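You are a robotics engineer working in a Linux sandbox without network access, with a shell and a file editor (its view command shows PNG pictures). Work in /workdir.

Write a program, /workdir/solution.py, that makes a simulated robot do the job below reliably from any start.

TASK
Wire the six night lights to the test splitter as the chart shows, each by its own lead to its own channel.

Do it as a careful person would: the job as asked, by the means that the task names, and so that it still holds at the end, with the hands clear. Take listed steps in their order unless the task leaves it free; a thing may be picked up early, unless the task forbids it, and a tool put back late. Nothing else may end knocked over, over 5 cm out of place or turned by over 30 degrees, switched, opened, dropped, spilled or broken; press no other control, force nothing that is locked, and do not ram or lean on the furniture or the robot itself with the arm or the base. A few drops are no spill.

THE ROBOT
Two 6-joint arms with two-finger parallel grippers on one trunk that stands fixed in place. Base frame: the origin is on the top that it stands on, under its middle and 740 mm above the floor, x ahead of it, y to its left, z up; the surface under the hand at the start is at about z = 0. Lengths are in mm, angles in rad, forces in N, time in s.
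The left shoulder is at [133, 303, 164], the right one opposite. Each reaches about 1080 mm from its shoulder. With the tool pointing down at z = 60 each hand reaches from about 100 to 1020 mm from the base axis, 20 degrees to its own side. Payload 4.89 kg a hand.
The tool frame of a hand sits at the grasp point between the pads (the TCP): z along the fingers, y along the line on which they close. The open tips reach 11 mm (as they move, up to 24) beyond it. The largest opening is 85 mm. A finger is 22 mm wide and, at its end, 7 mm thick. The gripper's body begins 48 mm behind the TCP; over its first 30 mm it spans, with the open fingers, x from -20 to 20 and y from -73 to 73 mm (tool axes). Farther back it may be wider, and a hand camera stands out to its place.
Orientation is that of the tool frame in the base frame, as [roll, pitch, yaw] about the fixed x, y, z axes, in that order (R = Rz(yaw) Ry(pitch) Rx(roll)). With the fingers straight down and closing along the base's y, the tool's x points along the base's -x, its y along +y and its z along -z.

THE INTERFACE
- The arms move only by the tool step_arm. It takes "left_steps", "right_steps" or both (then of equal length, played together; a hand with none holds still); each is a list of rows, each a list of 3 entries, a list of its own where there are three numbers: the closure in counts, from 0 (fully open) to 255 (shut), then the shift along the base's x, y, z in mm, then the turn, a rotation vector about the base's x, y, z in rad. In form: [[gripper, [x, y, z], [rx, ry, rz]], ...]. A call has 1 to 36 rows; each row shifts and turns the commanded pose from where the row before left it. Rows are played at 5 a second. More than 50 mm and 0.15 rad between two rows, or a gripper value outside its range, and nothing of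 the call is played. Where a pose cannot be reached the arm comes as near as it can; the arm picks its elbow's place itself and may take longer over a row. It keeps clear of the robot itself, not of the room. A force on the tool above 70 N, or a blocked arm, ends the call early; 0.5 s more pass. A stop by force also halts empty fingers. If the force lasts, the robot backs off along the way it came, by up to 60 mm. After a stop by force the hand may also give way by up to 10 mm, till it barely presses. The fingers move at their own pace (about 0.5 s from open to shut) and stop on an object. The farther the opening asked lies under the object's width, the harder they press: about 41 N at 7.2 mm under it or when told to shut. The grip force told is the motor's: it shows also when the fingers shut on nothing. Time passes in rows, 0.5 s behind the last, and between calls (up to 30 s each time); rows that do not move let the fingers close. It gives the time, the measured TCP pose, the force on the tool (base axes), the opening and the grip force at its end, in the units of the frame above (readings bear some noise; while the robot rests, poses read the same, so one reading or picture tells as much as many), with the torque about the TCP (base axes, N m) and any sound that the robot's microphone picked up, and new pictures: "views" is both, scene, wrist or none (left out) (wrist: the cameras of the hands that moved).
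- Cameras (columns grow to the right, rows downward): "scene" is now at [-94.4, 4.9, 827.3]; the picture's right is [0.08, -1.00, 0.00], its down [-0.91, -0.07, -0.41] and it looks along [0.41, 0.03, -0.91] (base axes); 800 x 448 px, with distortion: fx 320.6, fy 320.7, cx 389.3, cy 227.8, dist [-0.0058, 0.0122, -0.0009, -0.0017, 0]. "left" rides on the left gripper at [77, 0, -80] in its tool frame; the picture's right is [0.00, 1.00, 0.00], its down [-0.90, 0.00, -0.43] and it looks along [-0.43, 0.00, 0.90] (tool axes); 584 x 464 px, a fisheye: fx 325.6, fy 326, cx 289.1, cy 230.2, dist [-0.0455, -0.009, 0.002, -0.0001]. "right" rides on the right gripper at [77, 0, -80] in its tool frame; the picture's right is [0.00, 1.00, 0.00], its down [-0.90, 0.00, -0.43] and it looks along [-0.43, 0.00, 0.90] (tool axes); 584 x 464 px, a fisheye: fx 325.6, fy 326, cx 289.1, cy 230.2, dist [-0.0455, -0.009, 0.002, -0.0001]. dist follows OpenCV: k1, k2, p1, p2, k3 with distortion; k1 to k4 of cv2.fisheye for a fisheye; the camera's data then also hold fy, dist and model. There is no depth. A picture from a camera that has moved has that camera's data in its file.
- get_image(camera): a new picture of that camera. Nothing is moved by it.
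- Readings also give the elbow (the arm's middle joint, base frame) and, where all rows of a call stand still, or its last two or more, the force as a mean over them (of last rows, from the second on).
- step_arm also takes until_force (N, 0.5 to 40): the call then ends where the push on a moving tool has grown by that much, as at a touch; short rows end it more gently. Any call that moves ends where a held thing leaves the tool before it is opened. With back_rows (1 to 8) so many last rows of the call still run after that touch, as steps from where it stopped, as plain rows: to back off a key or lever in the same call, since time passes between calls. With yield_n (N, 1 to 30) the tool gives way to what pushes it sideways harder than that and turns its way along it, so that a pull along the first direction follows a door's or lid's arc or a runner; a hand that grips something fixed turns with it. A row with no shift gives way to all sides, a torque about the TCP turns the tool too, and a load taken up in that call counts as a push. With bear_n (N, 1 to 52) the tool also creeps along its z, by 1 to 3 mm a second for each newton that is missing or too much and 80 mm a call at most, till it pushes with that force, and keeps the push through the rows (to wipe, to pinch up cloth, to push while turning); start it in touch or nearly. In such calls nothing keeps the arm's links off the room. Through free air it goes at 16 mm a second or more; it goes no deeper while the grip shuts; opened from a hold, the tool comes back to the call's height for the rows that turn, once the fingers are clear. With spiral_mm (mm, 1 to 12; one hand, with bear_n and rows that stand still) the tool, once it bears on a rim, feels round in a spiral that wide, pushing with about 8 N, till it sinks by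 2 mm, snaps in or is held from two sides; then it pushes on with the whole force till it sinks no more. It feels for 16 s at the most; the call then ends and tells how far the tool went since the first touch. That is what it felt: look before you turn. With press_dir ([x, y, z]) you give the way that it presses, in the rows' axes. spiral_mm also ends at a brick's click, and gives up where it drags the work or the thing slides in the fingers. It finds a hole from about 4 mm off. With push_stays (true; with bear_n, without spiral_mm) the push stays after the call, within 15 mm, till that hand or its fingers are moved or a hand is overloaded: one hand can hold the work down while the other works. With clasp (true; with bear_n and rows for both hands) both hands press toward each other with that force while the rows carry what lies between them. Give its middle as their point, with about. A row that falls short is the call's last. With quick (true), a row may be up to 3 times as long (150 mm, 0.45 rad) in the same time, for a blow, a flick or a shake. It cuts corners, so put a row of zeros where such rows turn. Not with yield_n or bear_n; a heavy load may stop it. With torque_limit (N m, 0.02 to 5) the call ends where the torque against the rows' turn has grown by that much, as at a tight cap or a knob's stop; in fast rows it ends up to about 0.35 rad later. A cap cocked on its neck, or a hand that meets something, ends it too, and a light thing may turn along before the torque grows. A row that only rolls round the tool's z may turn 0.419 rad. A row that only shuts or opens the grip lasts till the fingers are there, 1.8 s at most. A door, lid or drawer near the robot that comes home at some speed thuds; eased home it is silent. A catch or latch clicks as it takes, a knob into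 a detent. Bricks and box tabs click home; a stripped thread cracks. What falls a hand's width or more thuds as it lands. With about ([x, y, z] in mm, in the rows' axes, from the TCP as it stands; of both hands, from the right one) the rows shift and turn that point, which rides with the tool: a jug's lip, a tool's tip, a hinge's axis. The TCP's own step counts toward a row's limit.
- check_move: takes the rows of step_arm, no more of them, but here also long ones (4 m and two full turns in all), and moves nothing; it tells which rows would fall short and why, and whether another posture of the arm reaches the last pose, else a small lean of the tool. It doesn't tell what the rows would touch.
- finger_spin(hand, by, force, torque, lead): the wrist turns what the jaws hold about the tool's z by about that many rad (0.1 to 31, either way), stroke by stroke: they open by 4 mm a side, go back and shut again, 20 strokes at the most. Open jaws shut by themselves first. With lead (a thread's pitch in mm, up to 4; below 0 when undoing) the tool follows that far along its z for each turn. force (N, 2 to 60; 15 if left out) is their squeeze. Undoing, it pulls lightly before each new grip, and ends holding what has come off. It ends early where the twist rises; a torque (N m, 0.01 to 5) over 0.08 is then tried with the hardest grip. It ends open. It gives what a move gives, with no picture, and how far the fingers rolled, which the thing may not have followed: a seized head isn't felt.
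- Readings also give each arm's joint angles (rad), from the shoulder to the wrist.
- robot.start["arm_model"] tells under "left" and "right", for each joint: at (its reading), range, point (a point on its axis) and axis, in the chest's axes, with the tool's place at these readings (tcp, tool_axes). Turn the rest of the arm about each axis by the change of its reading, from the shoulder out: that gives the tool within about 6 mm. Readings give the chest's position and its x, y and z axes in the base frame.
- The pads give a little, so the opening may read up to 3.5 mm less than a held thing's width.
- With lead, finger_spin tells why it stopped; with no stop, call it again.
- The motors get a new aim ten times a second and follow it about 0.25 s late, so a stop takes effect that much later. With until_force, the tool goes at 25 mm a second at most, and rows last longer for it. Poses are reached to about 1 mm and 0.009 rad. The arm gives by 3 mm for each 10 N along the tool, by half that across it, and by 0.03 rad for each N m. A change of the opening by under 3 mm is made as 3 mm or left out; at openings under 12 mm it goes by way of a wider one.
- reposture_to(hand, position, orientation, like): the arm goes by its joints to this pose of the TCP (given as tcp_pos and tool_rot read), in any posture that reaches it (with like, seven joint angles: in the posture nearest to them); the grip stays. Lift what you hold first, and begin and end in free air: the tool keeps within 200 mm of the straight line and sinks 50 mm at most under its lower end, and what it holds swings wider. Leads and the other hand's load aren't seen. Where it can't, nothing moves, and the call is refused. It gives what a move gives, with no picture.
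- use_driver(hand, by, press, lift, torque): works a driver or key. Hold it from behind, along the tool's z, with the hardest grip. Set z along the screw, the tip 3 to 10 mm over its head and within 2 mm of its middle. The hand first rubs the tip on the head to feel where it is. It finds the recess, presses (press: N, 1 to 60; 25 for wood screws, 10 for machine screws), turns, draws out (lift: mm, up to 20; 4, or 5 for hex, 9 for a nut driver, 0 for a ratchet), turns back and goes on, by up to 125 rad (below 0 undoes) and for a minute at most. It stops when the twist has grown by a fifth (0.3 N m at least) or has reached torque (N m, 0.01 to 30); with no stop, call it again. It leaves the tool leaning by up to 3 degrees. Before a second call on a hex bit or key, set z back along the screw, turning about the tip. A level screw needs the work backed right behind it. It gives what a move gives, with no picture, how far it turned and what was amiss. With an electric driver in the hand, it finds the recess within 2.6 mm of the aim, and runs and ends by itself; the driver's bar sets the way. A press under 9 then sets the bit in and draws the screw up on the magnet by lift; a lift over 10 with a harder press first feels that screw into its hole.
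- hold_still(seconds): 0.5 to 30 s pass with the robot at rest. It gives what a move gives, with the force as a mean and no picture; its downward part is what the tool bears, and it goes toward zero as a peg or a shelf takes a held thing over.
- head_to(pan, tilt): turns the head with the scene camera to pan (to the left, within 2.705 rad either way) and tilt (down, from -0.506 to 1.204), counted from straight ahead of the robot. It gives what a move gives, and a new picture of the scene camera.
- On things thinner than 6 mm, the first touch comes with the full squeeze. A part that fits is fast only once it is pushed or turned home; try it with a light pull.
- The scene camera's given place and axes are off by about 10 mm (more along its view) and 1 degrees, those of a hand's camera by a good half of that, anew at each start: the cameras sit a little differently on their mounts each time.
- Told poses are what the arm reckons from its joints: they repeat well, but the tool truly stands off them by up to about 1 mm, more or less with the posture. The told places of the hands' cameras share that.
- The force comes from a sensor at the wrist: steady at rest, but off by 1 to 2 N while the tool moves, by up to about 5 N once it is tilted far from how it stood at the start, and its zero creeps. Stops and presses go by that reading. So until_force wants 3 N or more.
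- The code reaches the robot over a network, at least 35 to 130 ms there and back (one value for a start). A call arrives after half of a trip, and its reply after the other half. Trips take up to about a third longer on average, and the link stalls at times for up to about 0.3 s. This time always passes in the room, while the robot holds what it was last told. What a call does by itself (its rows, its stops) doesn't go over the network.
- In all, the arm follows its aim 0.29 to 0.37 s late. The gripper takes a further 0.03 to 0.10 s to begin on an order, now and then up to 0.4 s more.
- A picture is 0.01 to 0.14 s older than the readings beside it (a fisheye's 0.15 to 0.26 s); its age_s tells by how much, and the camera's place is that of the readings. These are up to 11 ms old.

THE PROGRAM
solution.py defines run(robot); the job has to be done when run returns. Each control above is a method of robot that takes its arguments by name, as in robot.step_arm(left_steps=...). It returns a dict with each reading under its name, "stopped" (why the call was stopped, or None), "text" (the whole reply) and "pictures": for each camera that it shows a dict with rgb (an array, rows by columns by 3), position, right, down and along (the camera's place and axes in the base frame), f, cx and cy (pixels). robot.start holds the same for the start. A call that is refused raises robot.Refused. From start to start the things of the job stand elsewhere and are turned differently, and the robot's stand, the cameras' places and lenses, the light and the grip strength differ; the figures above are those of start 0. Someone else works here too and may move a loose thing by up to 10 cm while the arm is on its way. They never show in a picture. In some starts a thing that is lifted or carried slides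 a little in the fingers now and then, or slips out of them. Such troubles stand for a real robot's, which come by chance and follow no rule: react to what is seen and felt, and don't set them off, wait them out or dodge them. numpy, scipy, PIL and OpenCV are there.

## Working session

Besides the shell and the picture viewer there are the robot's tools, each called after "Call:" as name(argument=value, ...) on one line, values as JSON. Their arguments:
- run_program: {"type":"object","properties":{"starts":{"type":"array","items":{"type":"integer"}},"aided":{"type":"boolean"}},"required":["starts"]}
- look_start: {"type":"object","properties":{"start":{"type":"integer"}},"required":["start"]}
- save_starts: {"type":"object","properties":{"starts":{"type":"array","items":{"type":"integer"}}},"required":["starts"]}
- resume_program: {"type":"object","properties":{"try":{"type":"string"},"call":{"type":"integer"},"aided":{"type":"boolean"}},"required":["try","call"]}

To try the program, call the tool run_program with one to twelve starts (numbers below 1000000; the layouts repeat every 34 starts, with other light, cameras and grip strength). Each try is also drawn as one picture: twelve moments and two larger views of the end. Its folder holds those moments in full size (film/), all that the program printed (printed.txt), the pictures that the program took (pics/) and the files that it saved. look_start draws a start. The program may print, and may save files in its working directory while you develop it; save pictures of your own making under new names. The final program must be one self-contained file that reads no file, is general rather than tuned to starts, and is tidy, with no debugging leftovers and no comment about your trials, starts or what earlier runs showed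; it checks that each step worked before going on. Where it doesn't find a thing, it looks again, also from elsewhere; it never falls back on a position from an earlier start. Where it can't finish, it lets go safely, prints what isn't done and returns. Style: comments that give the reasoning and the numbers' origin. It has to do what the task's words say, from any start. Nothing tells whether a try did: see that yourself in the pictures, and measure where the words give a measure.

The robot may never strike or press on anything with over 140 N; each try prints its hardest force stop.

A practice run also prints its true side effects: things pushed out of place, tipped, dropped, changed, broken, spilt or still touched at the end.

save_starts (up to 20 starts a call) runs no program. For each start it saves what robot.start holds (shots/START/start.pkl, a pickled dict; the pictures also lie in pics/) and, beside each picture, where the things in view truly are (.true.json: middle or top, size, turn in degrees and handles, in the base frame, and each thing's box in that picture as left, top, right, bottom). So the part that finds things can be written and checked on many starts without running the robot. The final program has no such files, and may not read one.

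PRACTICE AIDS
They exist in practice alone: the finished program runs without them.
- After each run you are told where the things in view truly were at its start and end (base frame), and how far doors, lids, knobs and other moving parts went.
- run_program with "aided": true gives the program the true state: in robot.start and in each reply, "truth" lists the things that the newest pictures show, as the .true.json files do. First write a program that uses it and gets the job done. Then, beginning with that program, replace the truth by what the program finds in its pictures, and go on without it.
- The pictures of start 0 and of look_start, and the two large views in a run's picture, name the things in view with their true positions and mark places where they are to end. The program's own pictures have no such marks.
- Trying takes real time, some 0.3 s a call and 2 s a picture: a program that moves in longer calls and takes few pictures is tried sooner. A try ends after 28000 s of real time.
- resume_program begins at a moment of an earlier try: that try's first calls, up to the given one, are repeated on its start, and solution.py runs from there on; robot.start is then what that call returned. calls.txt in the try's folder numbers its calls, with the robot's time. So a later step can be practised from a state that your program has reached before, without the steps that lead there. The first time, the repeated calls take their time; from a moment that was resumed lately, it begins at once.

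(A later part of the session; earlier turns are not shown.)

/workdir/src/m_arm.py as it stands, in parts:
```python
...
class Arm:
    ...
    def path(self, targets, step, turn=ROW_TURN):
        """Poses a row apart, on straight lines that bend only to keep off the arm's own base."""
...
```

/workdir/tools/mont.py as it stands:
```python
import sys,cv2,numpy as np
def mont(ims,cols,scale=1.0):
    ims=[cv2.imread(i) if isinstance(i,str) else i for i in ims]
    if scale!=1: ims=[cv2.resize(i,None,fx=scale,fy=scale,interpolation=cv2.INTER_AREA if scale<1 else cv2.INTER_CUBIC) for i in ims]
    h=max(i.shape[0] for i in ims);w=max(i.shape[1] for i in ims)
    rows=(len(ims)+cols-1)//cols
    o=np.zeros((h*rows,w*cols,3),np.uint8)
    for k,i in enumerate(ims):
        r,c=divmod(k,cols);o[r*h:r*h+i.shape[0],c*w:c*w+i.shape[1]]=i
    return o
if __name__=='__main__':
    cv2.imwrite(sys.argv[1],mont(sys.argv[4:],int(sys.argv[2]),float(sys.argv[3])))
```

```bash
cd /workdir; wc runs/010_*/log.txt; sed -n 1,150p runs/010_start0/log.txt | cut -c1-230
```

```text
   575   8528  52770 runs/010_start0/log.txt
   190   2440  15567 runs/010_start13/log.txt
   693   7732  50855 runs/010_start2/log.txt
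   419   5918  36705 runs/010_start26/log.txt
   623   7787  49990 runs/010_start5/log.txt
  1010  15302  94505 runs/010_start7/log.txt
  3510  47707 300392 total
#1 6.6s move<park<get_bearings l [-284.2  708.5  379.8] F[-0.4  0.4  0.4] w85.3
#2 12.2s move<park<get_bearings r [ 284.5 -809.6  380.3] F[0.7 0.1 0.4] w85.3
#3 13.6s get_bearings<<module> r [ 284.5 -809.7  380.3] F[ 0.5 -0.2  0.5] w85.3 PIC
   = find_rail  -> Rail(390.00,96.00,0.00000)
   = read_chart  -> {'blue': (0, 8), 'black': (1, 6), 'red': (2, 7), 'green': (3, 11), 'yellow': (4, 9), 'white': (5, 10)}
#5 20.8s move<look_from<get_bearings r [320.1  95.9 115.2] F[ 0.2 -0.1 -1.1] w85.3 PIC
   = find_mount  -> [[ 0.6  -0.45  3.93  0.01  0.01 -0.  ] 0.99]
   = fit_rail  -> Rail(393.67,80.35,-0.00089)
#7 24.4s move<look_from<overviews<survey r [294.4  10.4 280.1] F[-0.1 -0.4  0.3] w85.3 PIC
   = find_plugs  -> [<blue round [ 340. -103.] 78 s0.82 err[-0.6,1.1,0] z6> <blue flat [300. -97.] 79 s0.79 err[-2.3,1.2,0] z6>]
   = find_plugs  -> [<black round [338. 112.] 81 s0.79 err[-1.6,1.1,-0] z6> <black flat [298. 118.] 80 s0.77 err[-1.7,1.4,-1] z6>]
   = find_plugs  -> [<red flat [ 69. 293.] 88 s0.82 err[0.1,1.6,2] z6> <red round [110. 291.] 87 s0.75 err[0.1,1.4,1] z6>]
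   = find_plugs  -> [<green flat [277. 327.] 102 s0.82> <green round [315. 337.] 103 s0.80>]
   = find_plugs  -> [<yellow round [201. -73.] 95 s0.82 err[-1.1,0.6,-0] z6> <yellow flat [161. -77.] 95 s0.74 err[-0.9,0.5,0] z6>]
   = find_plugs  -> [<white round [231. 194.] 94 s0.85 err[0.8,2.2,1] z6> <white flat [191. 191.] 93 s0.80 err[0.5,1.6,0] z6>]
   = next_lead  -> white
#9 28.7s move<look_from<overviews<locate r [293.3 150.8 280. ] F[-0.4 -0.5  0.3] w85.3 PIC
   = find_plugs  -> [<white round [231. 194.] 94 s0.84 err[1.1,1.7,1] z6> <white flat [191. 192.] 94 s0.80 err[1.2,1.6,1] z6>]
   = choose_hold  -> <right white flat direct at [191.5 189.6  25.5] yaw 94 tilt 0 open 25.0 shift -2.5 cost 0.0>
#12 33.6s move<look_from r [191.4 188.6 110.1] F[0.2 0.1 0.1] w85.3 PIC
   = find_plugs  -> [<white flat [193. 192.] 92 s0.85 err[0.7,-0.1,-1] z6> <white round [233. 194.] 93 s0.84 err[1.0,0.1,-0] z6>]
   = choose_hold  -> <right white flat direct at [193.1 189.2  25.5] yaw 92 tilt 0 open 25.0 shift -2.5 cost -0.5>
#14 36.3s move<take r [193.1 189.5  39. ] F[ 0.2 -0.1  0.3] w25.2
#15 37.9s feel<take r [193.2 189.6  25.6] F[0.3 0.  0.3] w25.2 uf6
#16 39.2s work_fingers<take r [193.5 188.9  25.5] F[-0.1 -0.4  0.2] w17.2 PIC inhand[-1.  -0.6 19.5] tilt90
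#17 43.6s move<plug_in r [349.4   3.7  53. ] F[ 0.4 -0.3 -0.2] w16.8 tip[-18.95   0.87  -0.03] rot[-0.2 -0.1  0.2] PIC inhand[-1.6 -0.6 20. ] tilt90
   = find_socket 5 [ 0.11 -0.34] 0.9
#18 44.8s move<plug_in r [365.    2.1  53. ] F[ 0.  -0.6 -0.2] w16.8 tip[-3.46 -0.59 -0.03] rot[-0.1 -0.1 -0.3]
#19 45.8s move<plug_in r [364.7   2.8  53. ] F[-0.3 -0.2 -0.2] w16.8 tip[-3.84  0.47 -0.13] rot[0.3 0.1 0.2]
#20 46.8s move<plug_in r [363.8   2.4  53. ] F[-0.1 -0.2 -0.4] w16.8 tip[-4.66 -0.29 -0.03] rot[-0.1 -0.1 -0.3]
#21 49.5s feel<plug_in r [373.8   2.5  53.1] F[ 1.2 -0.1 -0.1] w16.8 uf12 STOP tip[ 5.2  -0.14 -0.1 ] rot[-0.1  0.3 -0.2]
#22 52.6s feel<plug_in r [380.2   2.4  54. ] F[-1.4  0.   0.4] w16.8 uf25 STOP HEARD snap tip[10.73 -0.18 -0.24] rot[-0.1  2.7 -0.1]
#23 54.0s work_fingers<let_go<plug_in r [380.1   2.3  53.9] F[ 0.  -0.3  0. ] w22.9 tip[10.63 -0.28 -0.34] rot[-0.1  2.7 -0.1]
#24 55.1s move<let_go<plug_in r [379.9   2.3 109.7] F[ 0.  -0.2  0. ] w22.9 tip[10.43 -0.28 55.46] rot[-0.1  2.7 -0.1]
   = next_lead  -> white
#26 57.6s move<look_from<overviews<locate r [293.8 150.8 280.5] F[-0.2 -0.7  0.4] w85.3 PIC
   = find_plugs  -> [<white round [228. 137.] 97 s0.79 err[-0.0,1.7,0] z6>]
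   = choose_hold  -> <right white round direct at [228.6 134.3  25.5] yaw 97 tilt 0 open 20.0 shift -2.5 cost 3.0>
#29 62.5s move<look_from r [229.2 133.7 109.8] F[-0.1 -0.5  0. ] w85.3 PIC
   = find_plugs  -> [<white round [230. 137.] 96 s0.84 err[0.3,0.2,-1] z6>]
   = choose_hold  -> <right white round direct at [230.  134.7  25.5] yaw 96 tilt 0 open 20.0 shift -2.5 cost 2.5>
#31 65.1s move<take r [229.5 134.9  39.8] F[ 0.2 -0.5  0. ] w19.5
#32 66.6s feel<take r [229.6 134.9  25.2] F[ 0.1 -0.5  0.2] w19.5 uf6
#33 68.0s work_fingers<take r [229.6 134.9  25.2] F[ 0.4 -0.2  0.6] w12.0 PIC inhand[-2.1  0.4 19.2] tilt90
#34 72.4s move<plug_in r [ 351.4 -164.5   52.3] F[-0.1 -0.1  0.4] w12.0 tip[-17.29   0.02   0.05] rot[ 0.1 -0.  -0.4] PIC inhand[-1.6 -0.5 19.3] tilt90
   = find_socket 10 [ 0.   -0.47] 0.87
#35 73.6s move<plug_in r [ 364.5 -164.8   52.3] F[-0.5 -0.4  0. ] w12.0 tip[-4.2   0.39  0.05] rot[0.1 0.  0.1]
#36 74.6s move<plug_in r [ 364.5 -164.8   52.3] F[-0.4 -0.3 -0.1] w12.0 tip[-4.2   0.39  0.05] rot[0.1 0.  0.1]
#37 75.5s move<plug_in r [ 364.9 -165.8   52.4] F[-0.4  0.1 -0.4] w12.0 tip[-3.8  -0.81  0.15] rot[ 0.1 -0.  -0.4]
#38 78.4s feel<plug_in r [ 375.6 -164.9   52.6] F[-1.1 -0.1 -0.1] w12.0 uf12 STOP tip[6.67 0.15 0.05] rot[-0.1  0.7 -0.1]
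#39 81.1s feel<plug_in r [ 380.3 -164.9   52.7] F[-2.2 -0.3 -0.8] w12.0 uf25 STOP HEARD snap tip[10.91  0.13 -0.4 ] rot[-0.2  2.  -0. ]
#40 82.5s work_fingers<let_go<plug_in r [ 380.3 -164.9   52.6] F[-0.2 -0.7  0. ] w18.5 tip[10.95  0.16 -0.46] rot[-0.2  1.9  0. ]
#41 83.7s move<let_go<plug_in r [ 380.1 -164.9  110.4] F[-0.5 -0.1  0.3] w18.5 tip[10.81  0.17 57.42] rot[-0.1  1.7 -0. ]
   = next_lead  -> black
#43 86.5s move<look_from<overviews<locate r [293.2 150.3 279.7] F[-0.1 -0.2  0.4] w85.3 PIC
   = find_plugs  -> [<black flat [298. 118.] 81 s0.77 err[-1.0,2.1,-0] z6> <black round [338. 112.] 80 s0.76 err[-0.8,1.3,-1] z6>]
   = choose_hold  -> <right black flat direct at [297.4 115.9  25.5] yaw 81 tilt 0 open 25.0 shift -2.5 cost 0.0>
#46 91.1s move<look_from r [298.3 116.3 110.4] F[ 0.4 -0.2  0.2] w85.3 PIC
   = find_plugs  -> [<black round [339. 112.] 80 s0.81 err[-0.8,0.2,-1] z6> <black flat [300. 118.] 80 s0.63 err[-0.7,0.2,-1] z6>]
   = choose_hold  -> <right black flat direct at [299.3 115.9  25.5] yaw 80 tilt 0 open 25.0 shift -2.5 cost -0.5>
#48 93.8s move<take r [299.5 116.1  39.9] F[0.5 0.1 0.4] w25.6
#49 95.4s feel<take r [299.  116.1  25. ] F[ 0.1 -0.2  0.1] w25.6 uf6
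#50 96.8s work_fingers<take r [298.9 116.1  25. ] F[0.  0.  0.6] w17.2 PIC inhand[-2.9  0.4 19. ] tilt90
#51 100.8s move<plug_in r [351.3 126.6  52.7] F[-0.2 -0.6  0.1] w16.8 tip[-17.41  -0.24   0.35] rot[-0.1 -0.3  0.1] PIC inhand[-3.6 -0.6 19.7] tilt90
   = find_socket 1 [-0.39 -0.43] 0.92
#52 102.0s move<plug_in r [364.  126.5  52.5] F[-0.6  0.  -0.2] w16.8 tip[-4.57  0.15 -0.17] rot[0.1 0.4 0.1]
#53 104.7s feel<plug_in r [373.8 126.3  52.9] F[-0.4  0.  -0.1] w16.8 uf12 STOP tip[ 5.05 -0.05  0.01] rot[0.1 0.9 0.1]
#54 107.6s feel<plug_in r [378.4 126.5  53.6] F[-2.1 -0.9 -0.1] w16.8 uf25 STOP HEARD snap tip[9.06 0.08 0.  ] rot[-0.1  2.6  0.1]
#55 109.0s work_fingers<let_go<plug_in r [378.4 126.5  53.5] F[-0.1 -0.5  0.2] w22.9 tip[ 9.08  0.08 -0.08] rot[-0.1  2.5  0.1]
#56 110.2s move<let_go<plug_in r [378.5 126.5 110.2] F[ 0.2 -0.5  0. ] w22.9 tip[ 9.18  0.08 56.62] rot[-0.1  2.5  0.1]
   = next_lead  -> black
#58 112.2s move<look_from<overviews<locate r [293.7 150.3 279.8] F[-0.2 -0.1  0.4] w85.3 PIC
   = find_plugs  -> [<black round [360. 122.] 32 s0.58 err[-1.3,0.7,-0] z6>]
   = choose_hold  -> <right black round cord at [327.3 101.8  22.7] yaw 28 tilt 0 open 14.0 shift -38.0 cost 33.0>
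#61 115.4s move<look_from r [326.8 101.3 110. ] F[ 0.2 -0.3  0.5] w85.3 PIC
   = find_plugs  -> []
PRINT Trying again: the black lead isn't where it was.
   = next_lead  -> black
#63 118.2s move<look_from<overviews<locate r [293.8 151.4 279.7] F[ 0.2 -0.4  0.4] w85.3 PIC
   = find_plugs  -> [<black round [360. 122.] 31 s0.59 err[-0.7,0.3,-1] z6>]
   = choose_hold  -> <right black round cord at [328.  101.9  22.7] yaw 28 tilt 0 open 14.0 shift -38.0 cost 33.0>
#66 121.5s move<look_from r [328.2 101.4 110.6] F[ 0.1 -0.1  0.2] w85.3 PIC
   = find_plugs  -> [<black round [359. 120.] 31 s0.60 err[-2.4,-0.5,-1] z6>]
   = choose_hold  -> <right black round cord at [327.5 101.5  22.7] yaw 29 tilt 0 open 14.0 shift -36.9 cost 32.5>
#69 124.3s move<take<relay r [327.7 101.9  36.6] F[ 0.3 -0.2  0.5] w14.1
#70 125.9s feel<take<relay r [327.7 102.   24.2] F[-0.3 -0.5  3.8] w14.1 uf6
#71 127.2s work_fingers<take<relay r [328.5 101.6  24.1] F[ 0.  -0.6  5.4] w2.3 PIC inhand[-39.2   1.4  18. ] tilt90
#72 129.4s move<relay r [266.7  26.1  35.1] F[0.4 0.5 0.2] w2.3
#73 131.2s feel<set_down<relay r [267.3  26.6  24. ] F[ 0.2 -0.5  0.6] w2.3 uf5 STOP
#74 132.6s work_fingers<let_go<set_down<relay r [267.3  26.6  24.1] F[ 0.6 -0.4  1.2] w12.4
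#75 134.0s move<let_go<set_down<relay r [267.5  26.5 110. ] F[ 0.3  0.  -0.5] w12.4
   = next_lead  -> black
#77 136.2s move<look_from<overviews<locate r [293.1  10.8 279.8] F[-0.7 -0.3  0. ] w85.3 PIC
   = find_plugs  -> [<black round [319.  15.] -33 s0.80 err[-1.3,-1.1,-0] z6>]
   = choose_hold  -> <right black round direct at [317.2  16.1  25.5] yaw -33 tilt 0 open 20.0 shift -2.5 cost 3.0>
#80 139.4s move<look_from r [316.9  16.5 109.8] F[-0.1 -0.1  0.5] w85.3 PIC
   = find_plugs  -> [<black round [320.  15.] -34 s0.86 err[-0.5,-0.4,-1] z6>]
   = choose_hold  -> <right black round direct at [318.3  16.4  25.5] yaw -34 tilt 0 open 20.0 shift -2.5 cost 2.5>
#82 141.9s move<take r [318.6  16.3  40.1] F[ 0.2 -0.2  0.3] w20.4
#83 143.5s feel<take r [318.4  16.4  25. ] F[ 0.4 -0.7  0. ] w20.4 uf6
#84 144.8s work_fingers<take r [318.4  16.4  25. ] F[ 0.1 -0.3  0. ] w12.0 PIC inhand[-3.   0.1 19. ] tilt90
#85 149.2s move<plug_in r [350.6 418.   51.9] F[0.4 0.2 0.3] w11.5 tip[-18.33  -0.38   0.03] rot[-0.2 -0.2  0.1] PIC inhand[-2.3  0.1 18.9] tilt91
   = find_socket 6 [-0.59 -0.28] 0.85
#86 150.4s move<plug_in r [364.2 417.8  51.7] F[-0.1 -0.3  0. ] w11.5 tip[-4.2  -0.15 -0.25] rot[0.3 0.  0.1]
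#87 153.4s feel<plug_in r [374.3 418.3  51.7] F[-1.2  0.5  0.2] w11.5 uf12 STOP tip[ 5.67  0.25 -0.55] rot[-0.2  0.7  0.2]
#88 156.6s feel<plug_in r [379.1 418.3  52.3] F[-1.3  0.4  0. ] w11.5 uf25 STOP HEARD snap tip[ 9.89  0.12 -0.68] rot[-0.4  2.4  0.1]
#89 158.0s work_fingers<let_go<plug_in r [379.  418.3  52.3] F[-0.2 -0.3  0. ] w17.2 tip[ 9.83  0.14 -0.63] rot[-0.4  2.3  0.1]
#90 159.3s move<let_go<plug_in r [379.3 418.1 110.4] F[ 0.4  0.6 -0.3] w17.2 tip[10.19  0.04 57.54] rot[-0.1  2.1  0.1]
   = next_lead  -> blue
#92 163.0s move<look_from<overviews<locate r [ 292.3 -119.4  278.9] F[-0.3 -0.5  0.3] w85.3 PIC
   = find_plugs  -> [<blue round [ 340. -103.] 78 s0.83 err[-0.5,1.2,0] z6>]
   = choose_hold  -> <right blue round direct at [ 339.2 -105.7   25.5] yaw 78 tilt 0 open 20.0 shift -2.5 cost 3.0>
#95 167.3s move<look_from r [ 339.9 -105.5  109.8] F[0.3 0.  0.2] w85.3 PIC
   = find_plugs  -> [<blue round [ 340. -103.] 79 s0.84 err[-0.5,0.7,1] z6>]
   = choose_hold  -> <right blue round direct at [ 339.7 -105.8   25.5] yaw 79 tilt 0 open 20.0 shift -2.5 cost 2.5>
#97 169.8s move<take r [ 339.9 -105.5   39.9] F[0.2 0.  0. ] w19.9
#98 171.4s feel<take r [ 339.8 -105.9   25.3] F[ 0.1 -0.4  0.1] w19.9 uf6
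#99 173.0s work_fingers<take r [ 339.8 -105.9   25.2] F[ 0.4 -0.3  0.2] w12.0 PIC inhand[-2.8  0.4 19.2] tilt90
#100 177.0s move<plug_in r [351.1 231.5  52.6] F[-0.1 -0.4 -0.1] w12.0 tip[-17.7   -0.97   0.35] rot[-0.1  0.  -0.2] PIC inhand[-2.9 -0.5 19.6] tilt90
   = find_socket 8 [-0.43 -0.46] 0.87
#101 178.2s move<plug_in r [363.3 232.2  52.4] F[-0.4 -0.4  0.4] w12.0 tip[-5.11  0.19  0.1 ] rot[-0.1  0.1 -0.2]
#102 180.9s feel<plug_in r [372.7 232.3  52.3] F[-0.9  0.3 -0.1] w12.0 uf12 STOP tip[ 4.14  0.34 -0.2 ] rot[-0.1  0.6 -0.1]
#103 184.1s feel<plug_in r [378.8 232.1  52.6] F[-0.9 -0.1 -0.5] w12.0 uf25 STOP HEARD snap tip[ 9.5  0.2 -0.8] rot[ 0.1  2.7 -0.1]
#104 185.5s work_fingers<let_go<plug_in r [378.8 232.1  52.6] F[-0.3 -0.2  0.4] w18.5 tip[ 9.5  0.2 -0.8] rot[ 0.1  2.7 -0.1]
#105 186.7s move<let_go<plug_in r [378.8 232.  110.3] F[-0.2 -0.3 -0.3] w18.5 tip[ 9.54  0.1  56.94] rot[ 0.1  2.6 -0.1]
   = next_lead  -> blue
#107 189.7s move<look_from<overviews<locate r [ 293.3 -119.7  280.2] F[0.2 0.5 0.2] w85.3 PIC
   = find_plugs  -> [<blue flat [248. -91.] -146 s0.86 err[0.7,0.4,2] z8>]
   = choose_hold  -> <right blue flat direct at [249.7 -89.4  25.5] yaw -146 tilt 0 open 25.0 shift -2.5 cost 0.0>
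#110 197.3s move<look_from r [250.  -89.6 110.6] F[-0.2 -0.1  0. ] w85.3 PIC
   = find_plugs  -> [<blue flat [248. -90.] -147 s0.85 err[0.6,0.2,1] z8>]
   = choose_hold  -> <right blue flat direct at [249.7 -89.1  25.5] yaw -147 tilt 0 open 25.0 shift -2.5 cost -0.5>
#112 199.8s move<take r [249.8 -89.4  39.6] F[-0.3 -0.2  0. ] w24.8
#113 201.3s feel<take r [250.2 -89.5  25.6] F[-0.5 -0.6  0.4] w24.8 uf6
#114 202.7s work_fingers<take r [250.1 -89.5  25.5] F[-0.1 -0.4  0.3] w17.2 PIC inhand[-1.2 -0.1 17.5] tilt78
#115 210.1s move<plug_in r [350.3 157.1  53.3] F[-0.2 -0.4  0.5] w16.8 tip[-18.44  -0.6    0.17] rot[0.3 0.2 0.1] PIC inhand[-1.8 -0.2 18.3] tilt81
   = find_socket 0 [-0.25 -0.44] 0.87
#116 211.3s move<plug_in r [360.3 157.   52.7] F[-12.7  -0.6   2.4] w16.8 tip[-8.34 -0.66 -0.6 ] rot[-0.3  0.6 -0.3]
#117 212.2s move<plug_in r [360.4 157.2  52.8] F[-24.1  -3.5   5. ] w16.8 tip[-8.22 -0.55 -0.48] rot[-0.2  0.5 -0.6]
#118 213.2s move<plug_in r [360.3 157.5  52.8] F[-36.8  -3.7   3.9] w16.8 tip[-8.28 -0.25 -0.43] rot[-0.2  0.4 -0.6]
#119 214.7s feel<plug_in r [360.6 158.5  52.8] F[-3.8  0.5  0.3] w16.8 uf12 STOP tip[-8.22  0.74 -0.72] rot[-0.   1.1 -0.8]
#120 215.7s move<plug_in r [360.3 157.1  54. ] F[-11.2   1.6  -0.3] w16.8 tip[-8.32 -0.54  0.72] rot[-0.   0.5 -0.5]
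#121 216.7s move<plug_in r [360.2 156.9  54.2] F[-23.    1.   -0.9] w16.8 tip[-8.37 -0.58  0.97] rot[-0.1  0.4 -0.1]
#122 217.7s move<plug_in r [360.4 157.1  54.2] F[-35.7  -2.8  -1.2] w16.8 tip[-8.24 -0.65  0.9 ] rot[-0.2  0.6 -0.6]
#123 219.2s feel<plug_in r [360.7 157.6  54.1] F[-2.6 -0.3  0.2] w16.8 uf12 STOP tip[-8.1  -0.28  0.6 ] rot[-0.1  1.  -1. ]
#124 220.2s move<plug_in r [360.  158.   52.1] F[-12.6  -0.9   4.3] w16.8 tip[-8.57  0.43 -1.13] rot[-0.2  0.4 -0.2]
#125 221.2s move<plug_in r [360.2 158.1  52.2] F[-26.9   0.8   8.5] w16.8 tip[-8.44  0.45 -1.1 ] rot[-0.2  0.6 -0.4]
#126 222.2s move<plug_in r [360.2 158.1  52.1] F[-38.    1.3  12. ] w16.8 tip[-8.4   0.4  -1.15] rot[-0.2  0.5 -0.5]
#127 223.7s feel<plug_in r [360.6 158.3  52.5] F[-3.3 -0.9  0.5] w16.8 uf12 STOP tip[-8.22  0.43 -1.02] rot[-0.2  1.1 -0.9]
#128 224.7s move<plug_in r [364.5 158.9  53.5] F[-0.3 -0.7  0.1] w16.8 tip[-3.89  1.56  0.5 ] rot[-0.2 -0.1  0.3]
```

View /workdir/runs/010_start0/film.png

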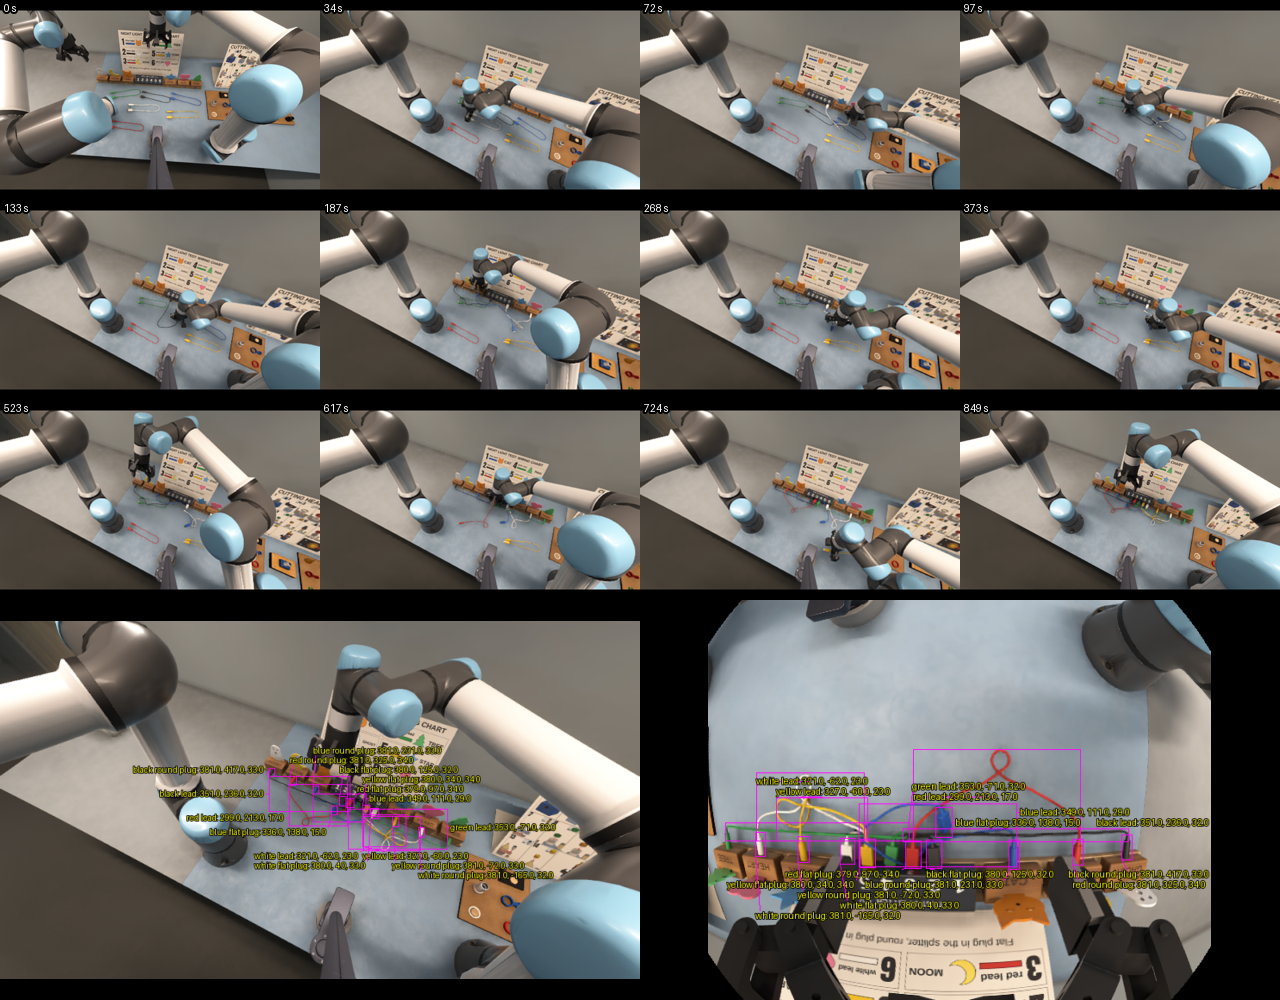

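```bash
cd /workdir && ls runs/010_start0/pics | head -400 | grep png | tr '\n' ' '; echo; cat > tools/last.py <<'E'
import sys,glob
sys.path.insert(0,'/workdir/tools')
from mont import mont
import cv2
run=sys.argv[1]; 
ims=[]
for n in sys.argv[4:]:
    r=run
    if ':' in n: r,n=n.split(':')
    f=glob.glob(f'/workdir/runs/{r}/pics/{int(n):03d}_*.png')[0]
    i=cv2.imread(f);cv2.putText(i,f'{r[-8:]} {n}',(5,20),0,0.6,(255,0,255),2);ims.append(i)
cv2.imwrite('/workdir/v/m.png',mont(ims,int(sys.argv[2]),float(sys.argv[3])))
E
head -30 runs/010_start0/calls.txt | cut -c1-150
```

```text
000_left.png 000_right.png 000_scene.png 005_scene.png 007_right.png 010_right.png 013_right.png 016_right.png 021_right.png 023_right.png 034_right.png 038_right.png 043_right.png 044_right.png 056_right.png 059_right.png 064_right.png 066_right.png 075_right.png 079_right.png 081_right.png 085_right.png 091_right.png 098_right.png 101_right.png 106_right.png 107_right.png 116_right.png 119_right.png 124_right.png 125_right.png 134_right.png 137_right.png 142_right.png 143_right.png 176_right.png 179_right.png 184_right.png 185_right.png 224_right.png 227_right.png 232_right.png 233_right.png 271_right.png 275_right.png 279_right.png 283_right.png 286_right.png 291_right.png 295_right.png 298_right.png 302_right.png 306_right.png 310_right.png 314_right.png 315_right.png 322_right.png 325_right.png 330_right.png 331_right.png 338_right.png 341_right.png 345_right.png 351_right.png 352_right.png 381_right.png 384_right.png 388_right.png 393_right.png 394_right.png 405_right.png 408_right.png 412_right.png 413_right.png 422_right.png 425_right.png 430_right.png 436_right.png 439_right.png 444_right.png 445_right.png 454_right.png 457_right.png 461_right.png 462_right.png 470_right.png 473_right.png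 477_right.png 478_right.png 482_right.png 484_right.png 486_right.png 488_right.png 491_right.png 493_right.png 495_right.png 497_right.png 499_right.png 501_right.png 503_right.png 505_right.png 507_right.png 509_right.png 511_right.png 513_right.png 515_right.png 517_right.png 519_right.png 521_right.png 523_right.png 525_right.png 527_right.png 529_right.png 
1 6.6 s step_arm
2 12.2 s step_arm
3 13.6 s head_to
4 14.9 s check_move
5 20.8 s step_arm
6 22.2 s check_move
7 24.4 s step_arm
8 26.9 s check_move
9 28.7 s step_arm
10 29.9 s check_move
11 30.0 s check_move
12 33.6 s step_arm
13 34.7 s check_move
14 36.3 s step_arm
15 37.9 s step_arm
16 39.2 s step_arm
17 43.6 s step_arm
18 44.8 s step_arm
19 45.8 s step_arm
20 46.8 s step_arm
21 49.5 s step_arm
22 52.6 s step_arm
23 54.0 s step_arm
24 55.1 s step_arm
25 55.2 s check_move
26 57.6 s step_arm
27 58.6 s check_move
28 58.7 s check_move
29 62.5 s step_arm
30 63.5 s check_move
```

```bash
cd /workdir && cat > tools/show.py <<'E'
"""show.py run cols scale call[@x,y,w,h]... ; run:call also allowed; -1 = last"""
import sys,glob,re
sys.path.insert(0,'/workdir/tools')
from mont import mont
import cv2
def picmap(run):
    fs=[f for f in sorted(glob.glob(f'/workdir/runs/{run}/pics/*.png'),key=lambda f:int(f.split('/')[-1].split('_')[0])) if not f.split('/')[-1].startswith('000')]
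    calls=[int(l.split()[0][1:]) for l in open(f'/workdir/runs/{run}/log.txt') if l.startswith('#') and ' PIC' in l]
    return dict(zip(calls,[f[:-4] for f in fs]))
if __name__=='__main__':
    ims=[]
    for n in sys.argv[4:]:
        r=sys.argv[1];crop=None
        if '@' in n: n,crop=n.split('@');crop=list(map(int,crop.split(',')))
        if ':' in n: r,n=n.split(':')
        m=picmap(r);n=max(m) if n=='-1' else int(n)
        i=cv2.imread(m[n]+'.png')
        if crop: i=i[crop[1]:crop[1]+crop[3],crop[0]:crop[0]+crop[2]].copy()
        cv2.putText(i,f'{r[4:]} {n}',(5,14),0,0.45,(255,0,255),1);ims.append(i)
    cv2.imwrite('/workdir/v/m.png',mont(ims,int(sys.argv[2]),float(sys.argv[3])))
E
python3 tools/show.py 010_start0 3 0.9 58 115 -1 010_start7:-1 010_start5:-1 010_start26:-1; grep -c . runs/010_start0/log.txt; grep -h "HEARD" runs/010_*/log.txt | grep -v "HEARD snap" | cut -c1-200
```

```text
575
```

View /workdir/v/m.png

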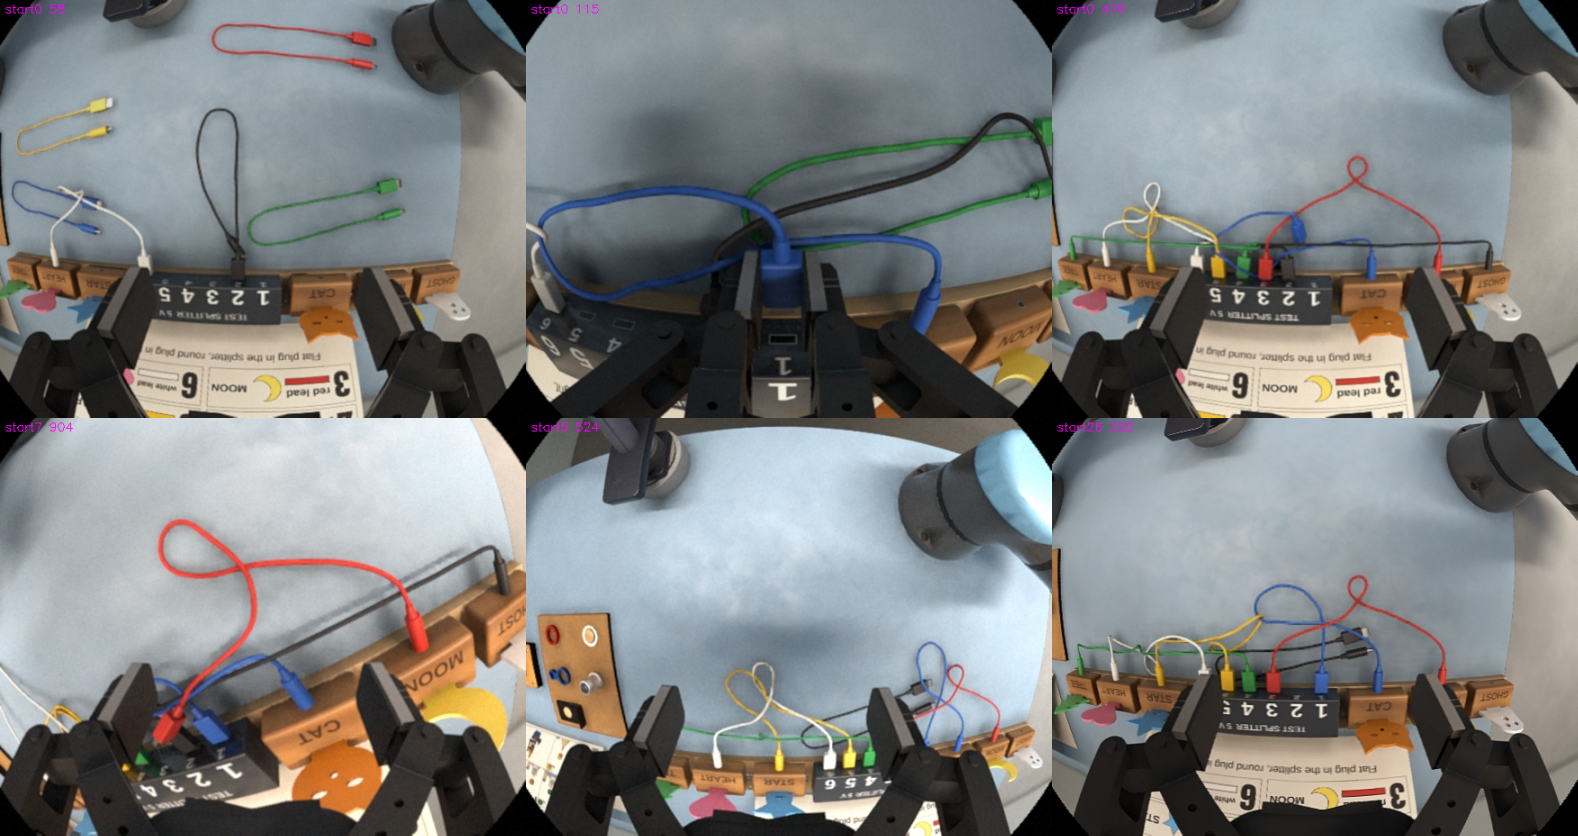

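```bash
cd /workdir && awk '/next_lead  -> green/{c++} c==1' runs/010_start7/log.txt | cut -c1-200 | head -52; echo; awk '/next_lead  -> green/{c++} c==1' runs/010_start13/log.txt | cut -c1-200 | head -30
```

```text
   = next_lead  -> green
#49 105.4s move<look_from<overviews<locate l [345.4 550.5 280.5] F[ 1.1  0.4 -0.1] w85.1 PIC
   = find_plugs  -> [<green round [394. 588.] 101 s0.80> <green flat [355. 579.] 103 s0.75 err[-1.5,0.3,1] z6>]
   = choose_hold  -> <left green flat direct at [355.6 577.   25.5] yaw 103 tilt 0 open 25.0 shift -2.5 cost 0.1>
#52 110.3s move<look_from l [355.5 576.4 110. ] F[ 0.  -0.2  0.5] w85.1 PIC
   = find_plugs  -> [<green round [394. 589.] 101 s0.83> <green flat [355. 580.] 103 s0.78 err[-0.6,-0.1,1] z6>]
   = choose_hold  -> <left green flat direct at [355.7 578.   25.5] yaw 103 tilt 0 open 25.0 shift -2.5 cost -0.5>
#54 112.8s move<take l [356.2 578.3  39.3] F[ 0.2 -0.2  0.4] w25.2
#55 114.3s feel<take l [355.7 577.8  25.5] F[ 0.7 -0.2  0.5] w25.2 uf6
#56 115.7s work_fingers<take l [355.7 577.7  25.4] F[ 0.3 -0.2  0.8] w16.8 PIC inhand[-3.4  0.  19.4] tilt89
#57 120.3s move<plug_in l [401.7 314.3  52.8] F[0.3 0.  0.2] w17.1 tip[-17.44  -0.14  -0.2 ] rot[-0.1  0.2 -0. ] PIC inhand[-2.4 -0.3 19.8] tilt89
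   = find_socket 3 [ 0.02 -0.64] 0.87
#58 121.7s move<plug_in l [415.1 314.   52.4] F[-0.3  0.4  0.1] w17.1 tip[-3.94  0.26 -0.45] rot[ 0.1 -0.1 -0. ]
#59 123.9s feel<plug_in l [421.7 314.   53.1] F[-2.4  0.   0. ] w17.1 uf12 STOP tip[2.48 0.34 0.02] rot[ 0.3  0.4 -0. ]
#60 125.0s move<plug_in l [414.9 313.1  55.1] F[0.4 0.4 0. ] w17.1 tip[-4.08 -0.68  2.33] rot[-0.  -0.3 -0. ]
#61 126.0s move<plug_in l [414.6 314.   55.2] F[0.2 0.3 0.1] w17.1 tip[-4.52  0.16  2.25] rot[-0.2  0.1 -0. ]
#62 127.7s feel<plug_in l [419.  314.   53.9] F[-0.1  0.1 -0.5] w17.1 uf12 STOP tip[-0.16  0.16  0.9 ] rot[-0.2  0.2 -0. ]
#63 128.7s move<plug_in l [415.7 314.   51.3] F[ 0.2 -0.1  0.3] w17.1 tip[-3.42  0.16 -1.65] rot[-0.2  0.1 -0. ]
#64 130.7s feel<plug_in l [419.4 314.2  51. ] F[-1.2 -0.2  0.1] w17.1 uf12 STOP tip[-0.    0.46 -2.3 ] rot[ 0.3  0.9 -0.2]
#65 131.7s move<plug_in l [414.8 315.   53. ] F[ 0.3 -0.2 -0.1] w17.1 tip[-4.28  1.21  0.1 ] rot[ 0.  -0.  -0.1]
#66 133.2s feel<plug_in l [419.  314.7  53.4] F[-1.9  0.2  5.5] w17.1 uf12 STOP tip[-0.08  0.91  0.5 ] rot[ 0.  -0.  -0.1]
#67 134.2s move<plug_in l [415.  313.1  52.3] F[ 0.5 -0.4  0.1] w17.1 tip[-4.12 -0.69 -0.65] rot[ 0.   0.1 -0.1]
#68 135.3s move<plug_in l [415.3 312.2  53. ] F[0.4 0.  0.1] w17.1 tip[-3.82 -1.59  0.05] rot[ 0.   0.1 -0.1]
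#69 136.2s move<plug_in l [415.3 312.3  52.8] F[ 0.4 -0.3  0.2] w17.1 tip[-3.82 -1.49 -0.15] rot[ 0.   0.1 -0.1]
#70 138.3s feel<plug_in l [419.3 312.6  52.8] F[-1.2  0.2  0.3] w16.8 uf12 STOP tip[ 0.04 -1.24 -0.33] rot[ 0.   0.5 -0.2]
#71 139.2s move<plug_in l [415.1 314.3  56.8] F[0.3 0.2 0. ] w16.8 tip[-3.98  0.52  3.9 ] rot[ 0.2 -0.  -0.2]
#72 140.2s move<plug_in l [415.5 313.4  56.6] F[0.2 0.  0.1] w16.8 tip[-3.52 -0.56  3.78] rot[-0.3 -0.2 -0.2]
#73 141.2s move<plug_in l [414.1 313.8  56.6] F[-0.1 -0.2  0.1] w16.8 tip[-5.02  0.02  3.65] rot[ 0.2  0.1 -0.2]
#74 143.4s feel<plug_in l [419.1 313.4  57. ] F[-0.9  0.3  0.4] w16.8 uf12 STOP tip[-0.18 -0.47  3.85] rot[-0.2  0.6 -0.1]
#75 147.8s move<plug_in l [355.8 578.9  39.8] F[0.5 0.2 0.3] w17.1
#76 149.4s feel<set_down<plug_in l [355.5 577.5  25.7] F[ 0.9 -0.4  2.5] w17.1 uf5
#77 150.8s work_fingers<let_go<set_down<plug_in l [355.7 577.5  24.7] F[ 0.6 -0.4  0.7] w22.7
#78 152.2s move<let_go<set_down<plug_in l [355.6 577.1 110.7] F[ 0.3 -0.2  0. ] w22.7
PRINT Trying again: the green flat plug didn't go in.

   = next_lead  -> green
#13 32.3s move<look_from<overviews<locate r [292.6 310.6 279.9] F[-0.6 -0.4 -0.5] w85.3 PIC
   = find_plugs  -> [<green flat [277. 627.] 83 s0.85> <green round [317. 623.] 83 s0.82>]
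#14 39.9s move<park<choose_hold r [ 284.1 -809.   380.3] F[ 0.4 -0.1  0.3] w85.3
   = choose_hold  -> <left green flat direct at [276.9 624.6  25.5] yaw 83 tilt 0 open 25.0 shift -2.5 cost 2.0>
#17 45.1s move<look_from l [277.8 624.2 110.3] F[-0.4  0.4  0.2] w85.3 PIC
   = find_mount  -> [[ 0.67 -4.58  8.41  0.01  0.01 -0.01] 0.98]
   = find_plugs  -> [<green round [318. 622.] 83 s0.87> <green flat [279. 626.] 82 s0.84>]
   = choose_hold  -> <left green flat direct at [278.6 623.7  25.5] yaw 82 tilt 0 open 25.0 shift -2.5 cost -0.5>
#19 47.5s move<take l [278.5 624.1  39.6] F[-0.3 -0.1  0.3] w25.2
#20 49.0s feel<take l [278.5 623.8  25.7] F[-0.1 -0.1  0.4] w25.2 uf6
#21 50.3s work_fingers<take l [278.5 623.8  25.7] F[ 0.  -0.2  0.7] w17.3 PIC
#22 54.4s move<plug_in l [349.9 365.1  52.7] F[-0.4 -0.1  0.2] w17.3 tip[-17.79  -0.12  -0.42] rot[-0.2 -0.2 -0.1] PIC inhand[-4.  -0.  19.7] tilt90
   = find_socket 3 [ 0.14 -0.39] 0.89
#23 55.5s move<plug_in l [363.8 364.9  52.9] F[-0.7  0.  -0.1] w17.3 tip[-4.1   0.26 -0.3 ] rot[ 0.3 -0.  -0.1]
#24 57.8s feel<plug_in l [370.8 364.6  53.7] F[-0.9  0.   0.7] w17.3 uf12 STOP tip[ 2.66 -0.25  0.2 ] rot[-0.3  0.7 -0.1]
#25 58.7s move<plug_in l [363.4 364.5  54.4] F[ 0.3  0.  -0.2] w17.3 tip[-4.56 -0.29  1.13] rot[-0.1  0.2 -0.1]
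#26 59.6s move<plug_in l [364.1 364.9  55.4] F[ 0.1  0.2 -0.5] w17.3 tip[-3.74  0.18  2.27] rot[ 0.1 -0.2 -0.1]
#27 61.5s feel<plug_in l [368.8 364.9  54. ] F[ 0.4 -0.3 -4.8] w17.3 uf12 STOP tip[0.72 0.02 0.58] rot[-0.2  0.5 -0.2]
#28 62.4s move<plug_in l [364.  364.6  51.4] F[-0.2  0.1  0.2] w17.3 tip[-3.79 -0.09 -1.67] rot[ 0.3 -0.3 -0.2]
#29 64.4s feel<plug_in l [368.9 365.   52.6] F[-0.6 -0.7 -0.4] w16.9 uf12 STOP tip[ 0.96  0.19 -0.65] rot[ 0.2  0.1 -0.4]
#30 65.3s move<plug_in l [363.6 365.7  52.2] F[ 0.1 -0.3 -0.3] w16.9 tip[-4.26  0.95 -0.95] rot[-0.2 -0.1  0.1]
#31 66.2s move<plug_in l [363.7 365.8  53.5] F[-0.3 -0.4 -0.2] w16.9 tip[-4.24  0.97  0.25] rot[ 0.2  0.1 -0.4]
#32 68.1s feel<plug_in l [369.5 365.   52.9] F[-0.4  0.  -6.7] w16.9 uf12 STOP tip[ 1.46 -0.11 -0.47] rot[-0.4  0.4 -0.6]
#33 69.0s move<plug_in l [364.2 363.7  52.2] F[0.2 0.2 0.1] w16.9 tip[-3.7  -1.07 -1.  ] rot[-0.2 -0.   0. ]
#34 69.9s move<plug_in l [363.5 363.6  54. ] F[ 0.1 -0.4 -0.1] w16.9 tip[-4.44 -1.04  0.75] rot[ 0.3  0.1 -0.1]
#35 70.8s move<plug_in l [363.6 363.4  53. ] F[ 0.2 -0.3 -0.2] w16.9 tip[-4.26 -1.43 -0.15] rot[-0.2 -0.1 -0.1]
#36 73.0s feel<plug_in l [370.7 364.   52.7] F[-0.6  0.2  0. ] w16.9 uf12 STOP tip[ 2.74 -0.68 -0.57] rot[ 0.2  0.2 -0.1]
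#37 73.9s move<plug_in l [363.8 364.6  56.6] F[0.2 0.  0. ] w16.9 tip[-4.16 -0.06  3.33] rot[ 0.2  0.2 -0. ]
#38 74.8s move<plug_in l [364.  364.6  57.4] F[ 0.  -0.2 -0.3] w16.9 tip[-3.9  -0.27  4.2 ] rot[-0.3  0.  -0.1]
```

```bash
cd /workdir && tail -75 runs/010_start13/log.txt | cut -c1-220 | head -58
```

```text
#98 183.9s move<look_from<overviews<locate r [293.  312.4 281.3] F[-0.6 -0.4  0.2] w85.3 PIC
   = find_plugs  -> [<black round [350. 458.] 54 s0.73 err[-1.0,1.6,0] z6>]
   = choose_hold  -> <right black round cord at [309.  405.   22.7] yaw 49 tilt 0 open 14.0 shift -67.2 cost 35.0>
#101 187.5s move<look_from r [309.1 404.9 109.7] F[-0.1  0.1  0.3] w85.3 PIC
   = find_plugs  -> [<black round [129. 754.] -88 s0.69 err[108.9,354.3,-142] z6>]
PRINT Trying again: no hold on the black lead is in reach.
   = next_lead  -> black
#103 190.8s move<look_from<overviews<locate r [292.6 310.9 279.2] F[-0.7 -0.1 -0.6] w85.3 PIC
   = find_plugs  -> [<black round [349. 458.] 55 s0.73 err[-1.8,2.0,1] z6>]
   = choose_hold  -> <right black round cord at [308.2 404.6  22.7] yaw 50 tilt 0 open 14.0 shift -67.1 cost 35.1>
#106 194.4s move<look_from r [308.1 404.8 110.5] F[ 0.  -0.5 -0.1] w85.3 PIC
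   = find_plugs  -> [<black round [350. 457.] 55 s0.75 err[-1.9,0.6,1] z6>]
   = choose_hold  -> <right black round cord at [309.5 404.1  22.7] yaw 49 tilt 0 open 14.0 shift -66.6 cost 34.3>
#109 196.9s move<take<relay r [309.5 404.1  36.4] F[-0.1 -0.2  0.6] w14.0
#110 198.6s feel<take<relay r [310.1 404.5  27. ] F[ 0.1 -0.1  2. ] w14.0 uf6 STOP
PRINT Trying again: a finger came down on something.
#111 199.9s move<let_go r [309.4 404.3 109.7] F[ 0.   0.3 -0.4] w14.0
   = next_lead  -> black
#113 202.5s move<look_from<overviews<locate r [292.5 311.  279.2] F[-0.7 -0.5 -0.5] w85.3 PIC
   = find_plugs  -> [<black round [352. 460.] 55 s0.75 err[0.2,1.2,-0] z6>]
   = choose_hold  -> <right black round cord at [308.7 402.2  22.7] yaw 50 tilt 0 open 14.0 shift -72.2 cost 35.1>
#116 206.1s move<look_from r [308.6 400.7 110.1] F[ 0.2 -0.5  0.1] w85.3 PIC
   = find_plugs  -> [<black round [352. 457.] 56 s0.76 err[-1.8,-0.2,1] z6>]
   = choose_hold  -> <right black round cord at [311.9 404.3  22.7] yaw 50 tilt 0 open 14.0 shift -66.5 cost 34.4>
#119 208.6s move<take<relay r [312.  404.8  36.8] F[ 0.  -0.1  0.1] w14.4
#120 210.1s feel<take<relay r [312.1 405.3  24.9] F[-0.5 -0.7  3.1] w14.4 uf6
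#121 211.4s work_fingers<take<relay r [312.2 405.3  24.1] F[-0.5  0.4  2.6] w2.5 PIC inhand[-68.8   2.7  17.1] tilt93
#122 214.1s move<relay r [281.2 253.5  35.6] F[ 0.1  0.1 -0.1] w2.5
#123 215.2s feel<set_down<relay r [281.4 253.4  35.5] F[-0.7  0.   1.1] w2.5 uf5 STOP
#124 216.5s work_fingers<let_go<set_down<relay r [281.4 253.4  35.6] F[-0.3  0.   0.4] w12.2
#125 217.8s move<let_go<set_down<relay r [281.2 253.2 109.9] F[-0.2 -0.4 -0.4] w12.2
   = next_lead  -> black
#127 220.4s move<look_from<overviews<locate r [292.5 310.6 280. ] F[-0.7 -0.3 -0.1] w85.0 PIC
   = find_plugs  -> [<black round [329. 307.] 46 s0.74 err[-2.1,1.5,2] z7>]
#128 228.0s move<park<choose_hold r [ 284.5 -809.4  379.6] F[-0.1 -0.2 -0.1] w85.0
   = choose_hold  -> <left black round direct at [323.2 300.1  25.5] yaw 46 tilt 0 open 20.0 shift -9.0 cost 6.8>
#131 235.6s move<look_from l [322.6 300.6 110.2] F[-0.2  0.1  0.3] w85.3 PIC
   = find_plugs  -> [<black round [331. 307.] 45 s0.85 err[-0.4,0.8,1] z7>]
   = choose_hold  -> <left black round direct at [326.9 303.1  25.5] yaw 45 tilt 0 open 20.0 shift -6.0 cost 2.9>
#133 238.0s move<take l [327.2 302.9  39.6] F[-0.1  0.4  0.7] w20.5
#134 239.5s feel<take l [327.5 303.2  27.2] F[-0.1  2.1  4.4] w20.5 uf6
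#135 241.4s work_fingers<take l [329.4 302.1  34.6] F[ 0.5 -3.2 25.3] w0.7 PIC inhand[-5.7  1.1 28.7] tilt90
PRINT Trying again: the fingers hold 0.7 mm, not 12.0.
#136 244.0s work_fingers<let_go l [329.1 301.9  36. ] F[-0.7 -0.3  1.2] w11.5
#137 245.3s move<let_go l [326.6 303.1  99.8] F[-0.8  0.  -0.5] w11.5
Traceback (most recent call last):
  File "solution.py", line 992, in work
    self.advance(colour)
    ~~~~~~~~~~~~^^^^^^^^
  File "solution.py", line 895, in advance
    self.take(hold)
    ~~~~~~~~~^^^^^^
  File "solution.py", line 909, in take
    raise Setback(f"the fingers hold {arm.width} mm, not {hold.width}")
<run_path>.Setback: the fingers hold 0.7 mm, not 12.0

During handling of the above exception, another exception occurred:
```

```bash
cd /workdir && python3 tools/show.py 010_start13 3 0.9 98 101 121 127 131 135; for r in runs/010_*; do grep -h "feel<plug_in" $r/log.txt | awk '{for(i=1;i<=NF;i++){if($i~/^uf/)u=$i; if($i~/^w[0-9]/)w=$i}; s=($0~/snap/)?"S":"-"; match($0,/tip\[ *[-0-9.]+/); t=substr($0,RSTART+4,RLENGTH-4); if(s=="S"||t>1.5) printf "%s%s:%s:%.1f%s ", (w~/w1[67]/?"F":"R"), "", substr(u,3), t, (s=="S"?"S |":"")}'; echo; done
```

```text
F:25:10.7S | R:12:6.7 R:25:10.9S | F:25:9.1S | R:25:9.9S | R:25:9.5S | F:12:3.9 F:25:3.9 F:40:5.0 F:40:10.2 F:40:11.5 F:12:10.2 F:25:10.9 F:40:11.5 F:12:10.7 F:25:11.1 F:40:11.8 F:12:10.7 F:25:11.1 F:40:11.9 F:12:10.9 F:25:11.0 F:40:12.3 F:40:11.2 F:12:10.5 F:25:10.9 F:40:12.1 F:12:11.2 F:25:11.3 F:40:12.1 F:12:11.3 F:25:11.7 F:40:12.2 F:12:11.2 F:25:11.7 F:40:12.2 F:12:11.6 F:25:12.1 F:40:12.5 F:25:8.8S | R:25:10.1S | F:12:6.0 F:25:9.8S | R:25:10.5S | F:25:9.4S | R:25:11.7S | 
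F:40:8.9S | R:25:9.9S | F:25:10.5S | 
F:25:11.3S | R:25:10.3S | F:25:8.6S | F:25:9.4S | R:25:10.0S | F:25:8.1S | R:25:10.3S | F:25:9.6S | R:25:8.7S | 
F:12:3.7 F:25:8.2S | R:12:5.2 R:25:10.0S | F:25:9.0S | R:25:5.9 R:40:13.5 R:12:10.9 R:25:16.2 R:40:16.2 R:12:13.9 R:25:16.1 R:40:16.0 R:12:14.0 R:25:16.0 R:40:15.9 R:12:9.7 R:25:15.6 R:40:15.5 R:25:9.7S | F:25:9.9S | R:12:5.5 R:25:10.5S | F:25:11.8S | R:12:6.2 R:25:11.3S | F:25:9.9S | R:12:10.2S | 
F:25:8.7S | R:25:10.8S | F:12:2.8 F:12:4.0 F:25:7.5S | R:25:10.2S | F:25:8.9S | R:25:10.6S | F:25:11.5S | R:12:5.5 R:25:10.5S | R:25:10.5S | F:25:8.8S | 
F:12:3.2 F:25:7.3S | R:12:4.8 R:25:10.1S | F:12:2.5 F:12:1.6 F:12:1.7 F:12:2.0 F:12:1.5 F:12:1.8 F:12:3.0 F:25:4.6 F:40:5.0 F:12:3.8 F:25:8.5S | F:25:8.4S | R:25:10.3S | R:25:9.0S | F:12:3.4 F:25:7.8S | R:25:10.7S | F:25:11.0S | F:12:1.5 F:12:1.9 F:12:2.1 F:12:1.5 F:12:2.2 F:12:2.7 R:12:10.2S | R:25:9.5S | 
```

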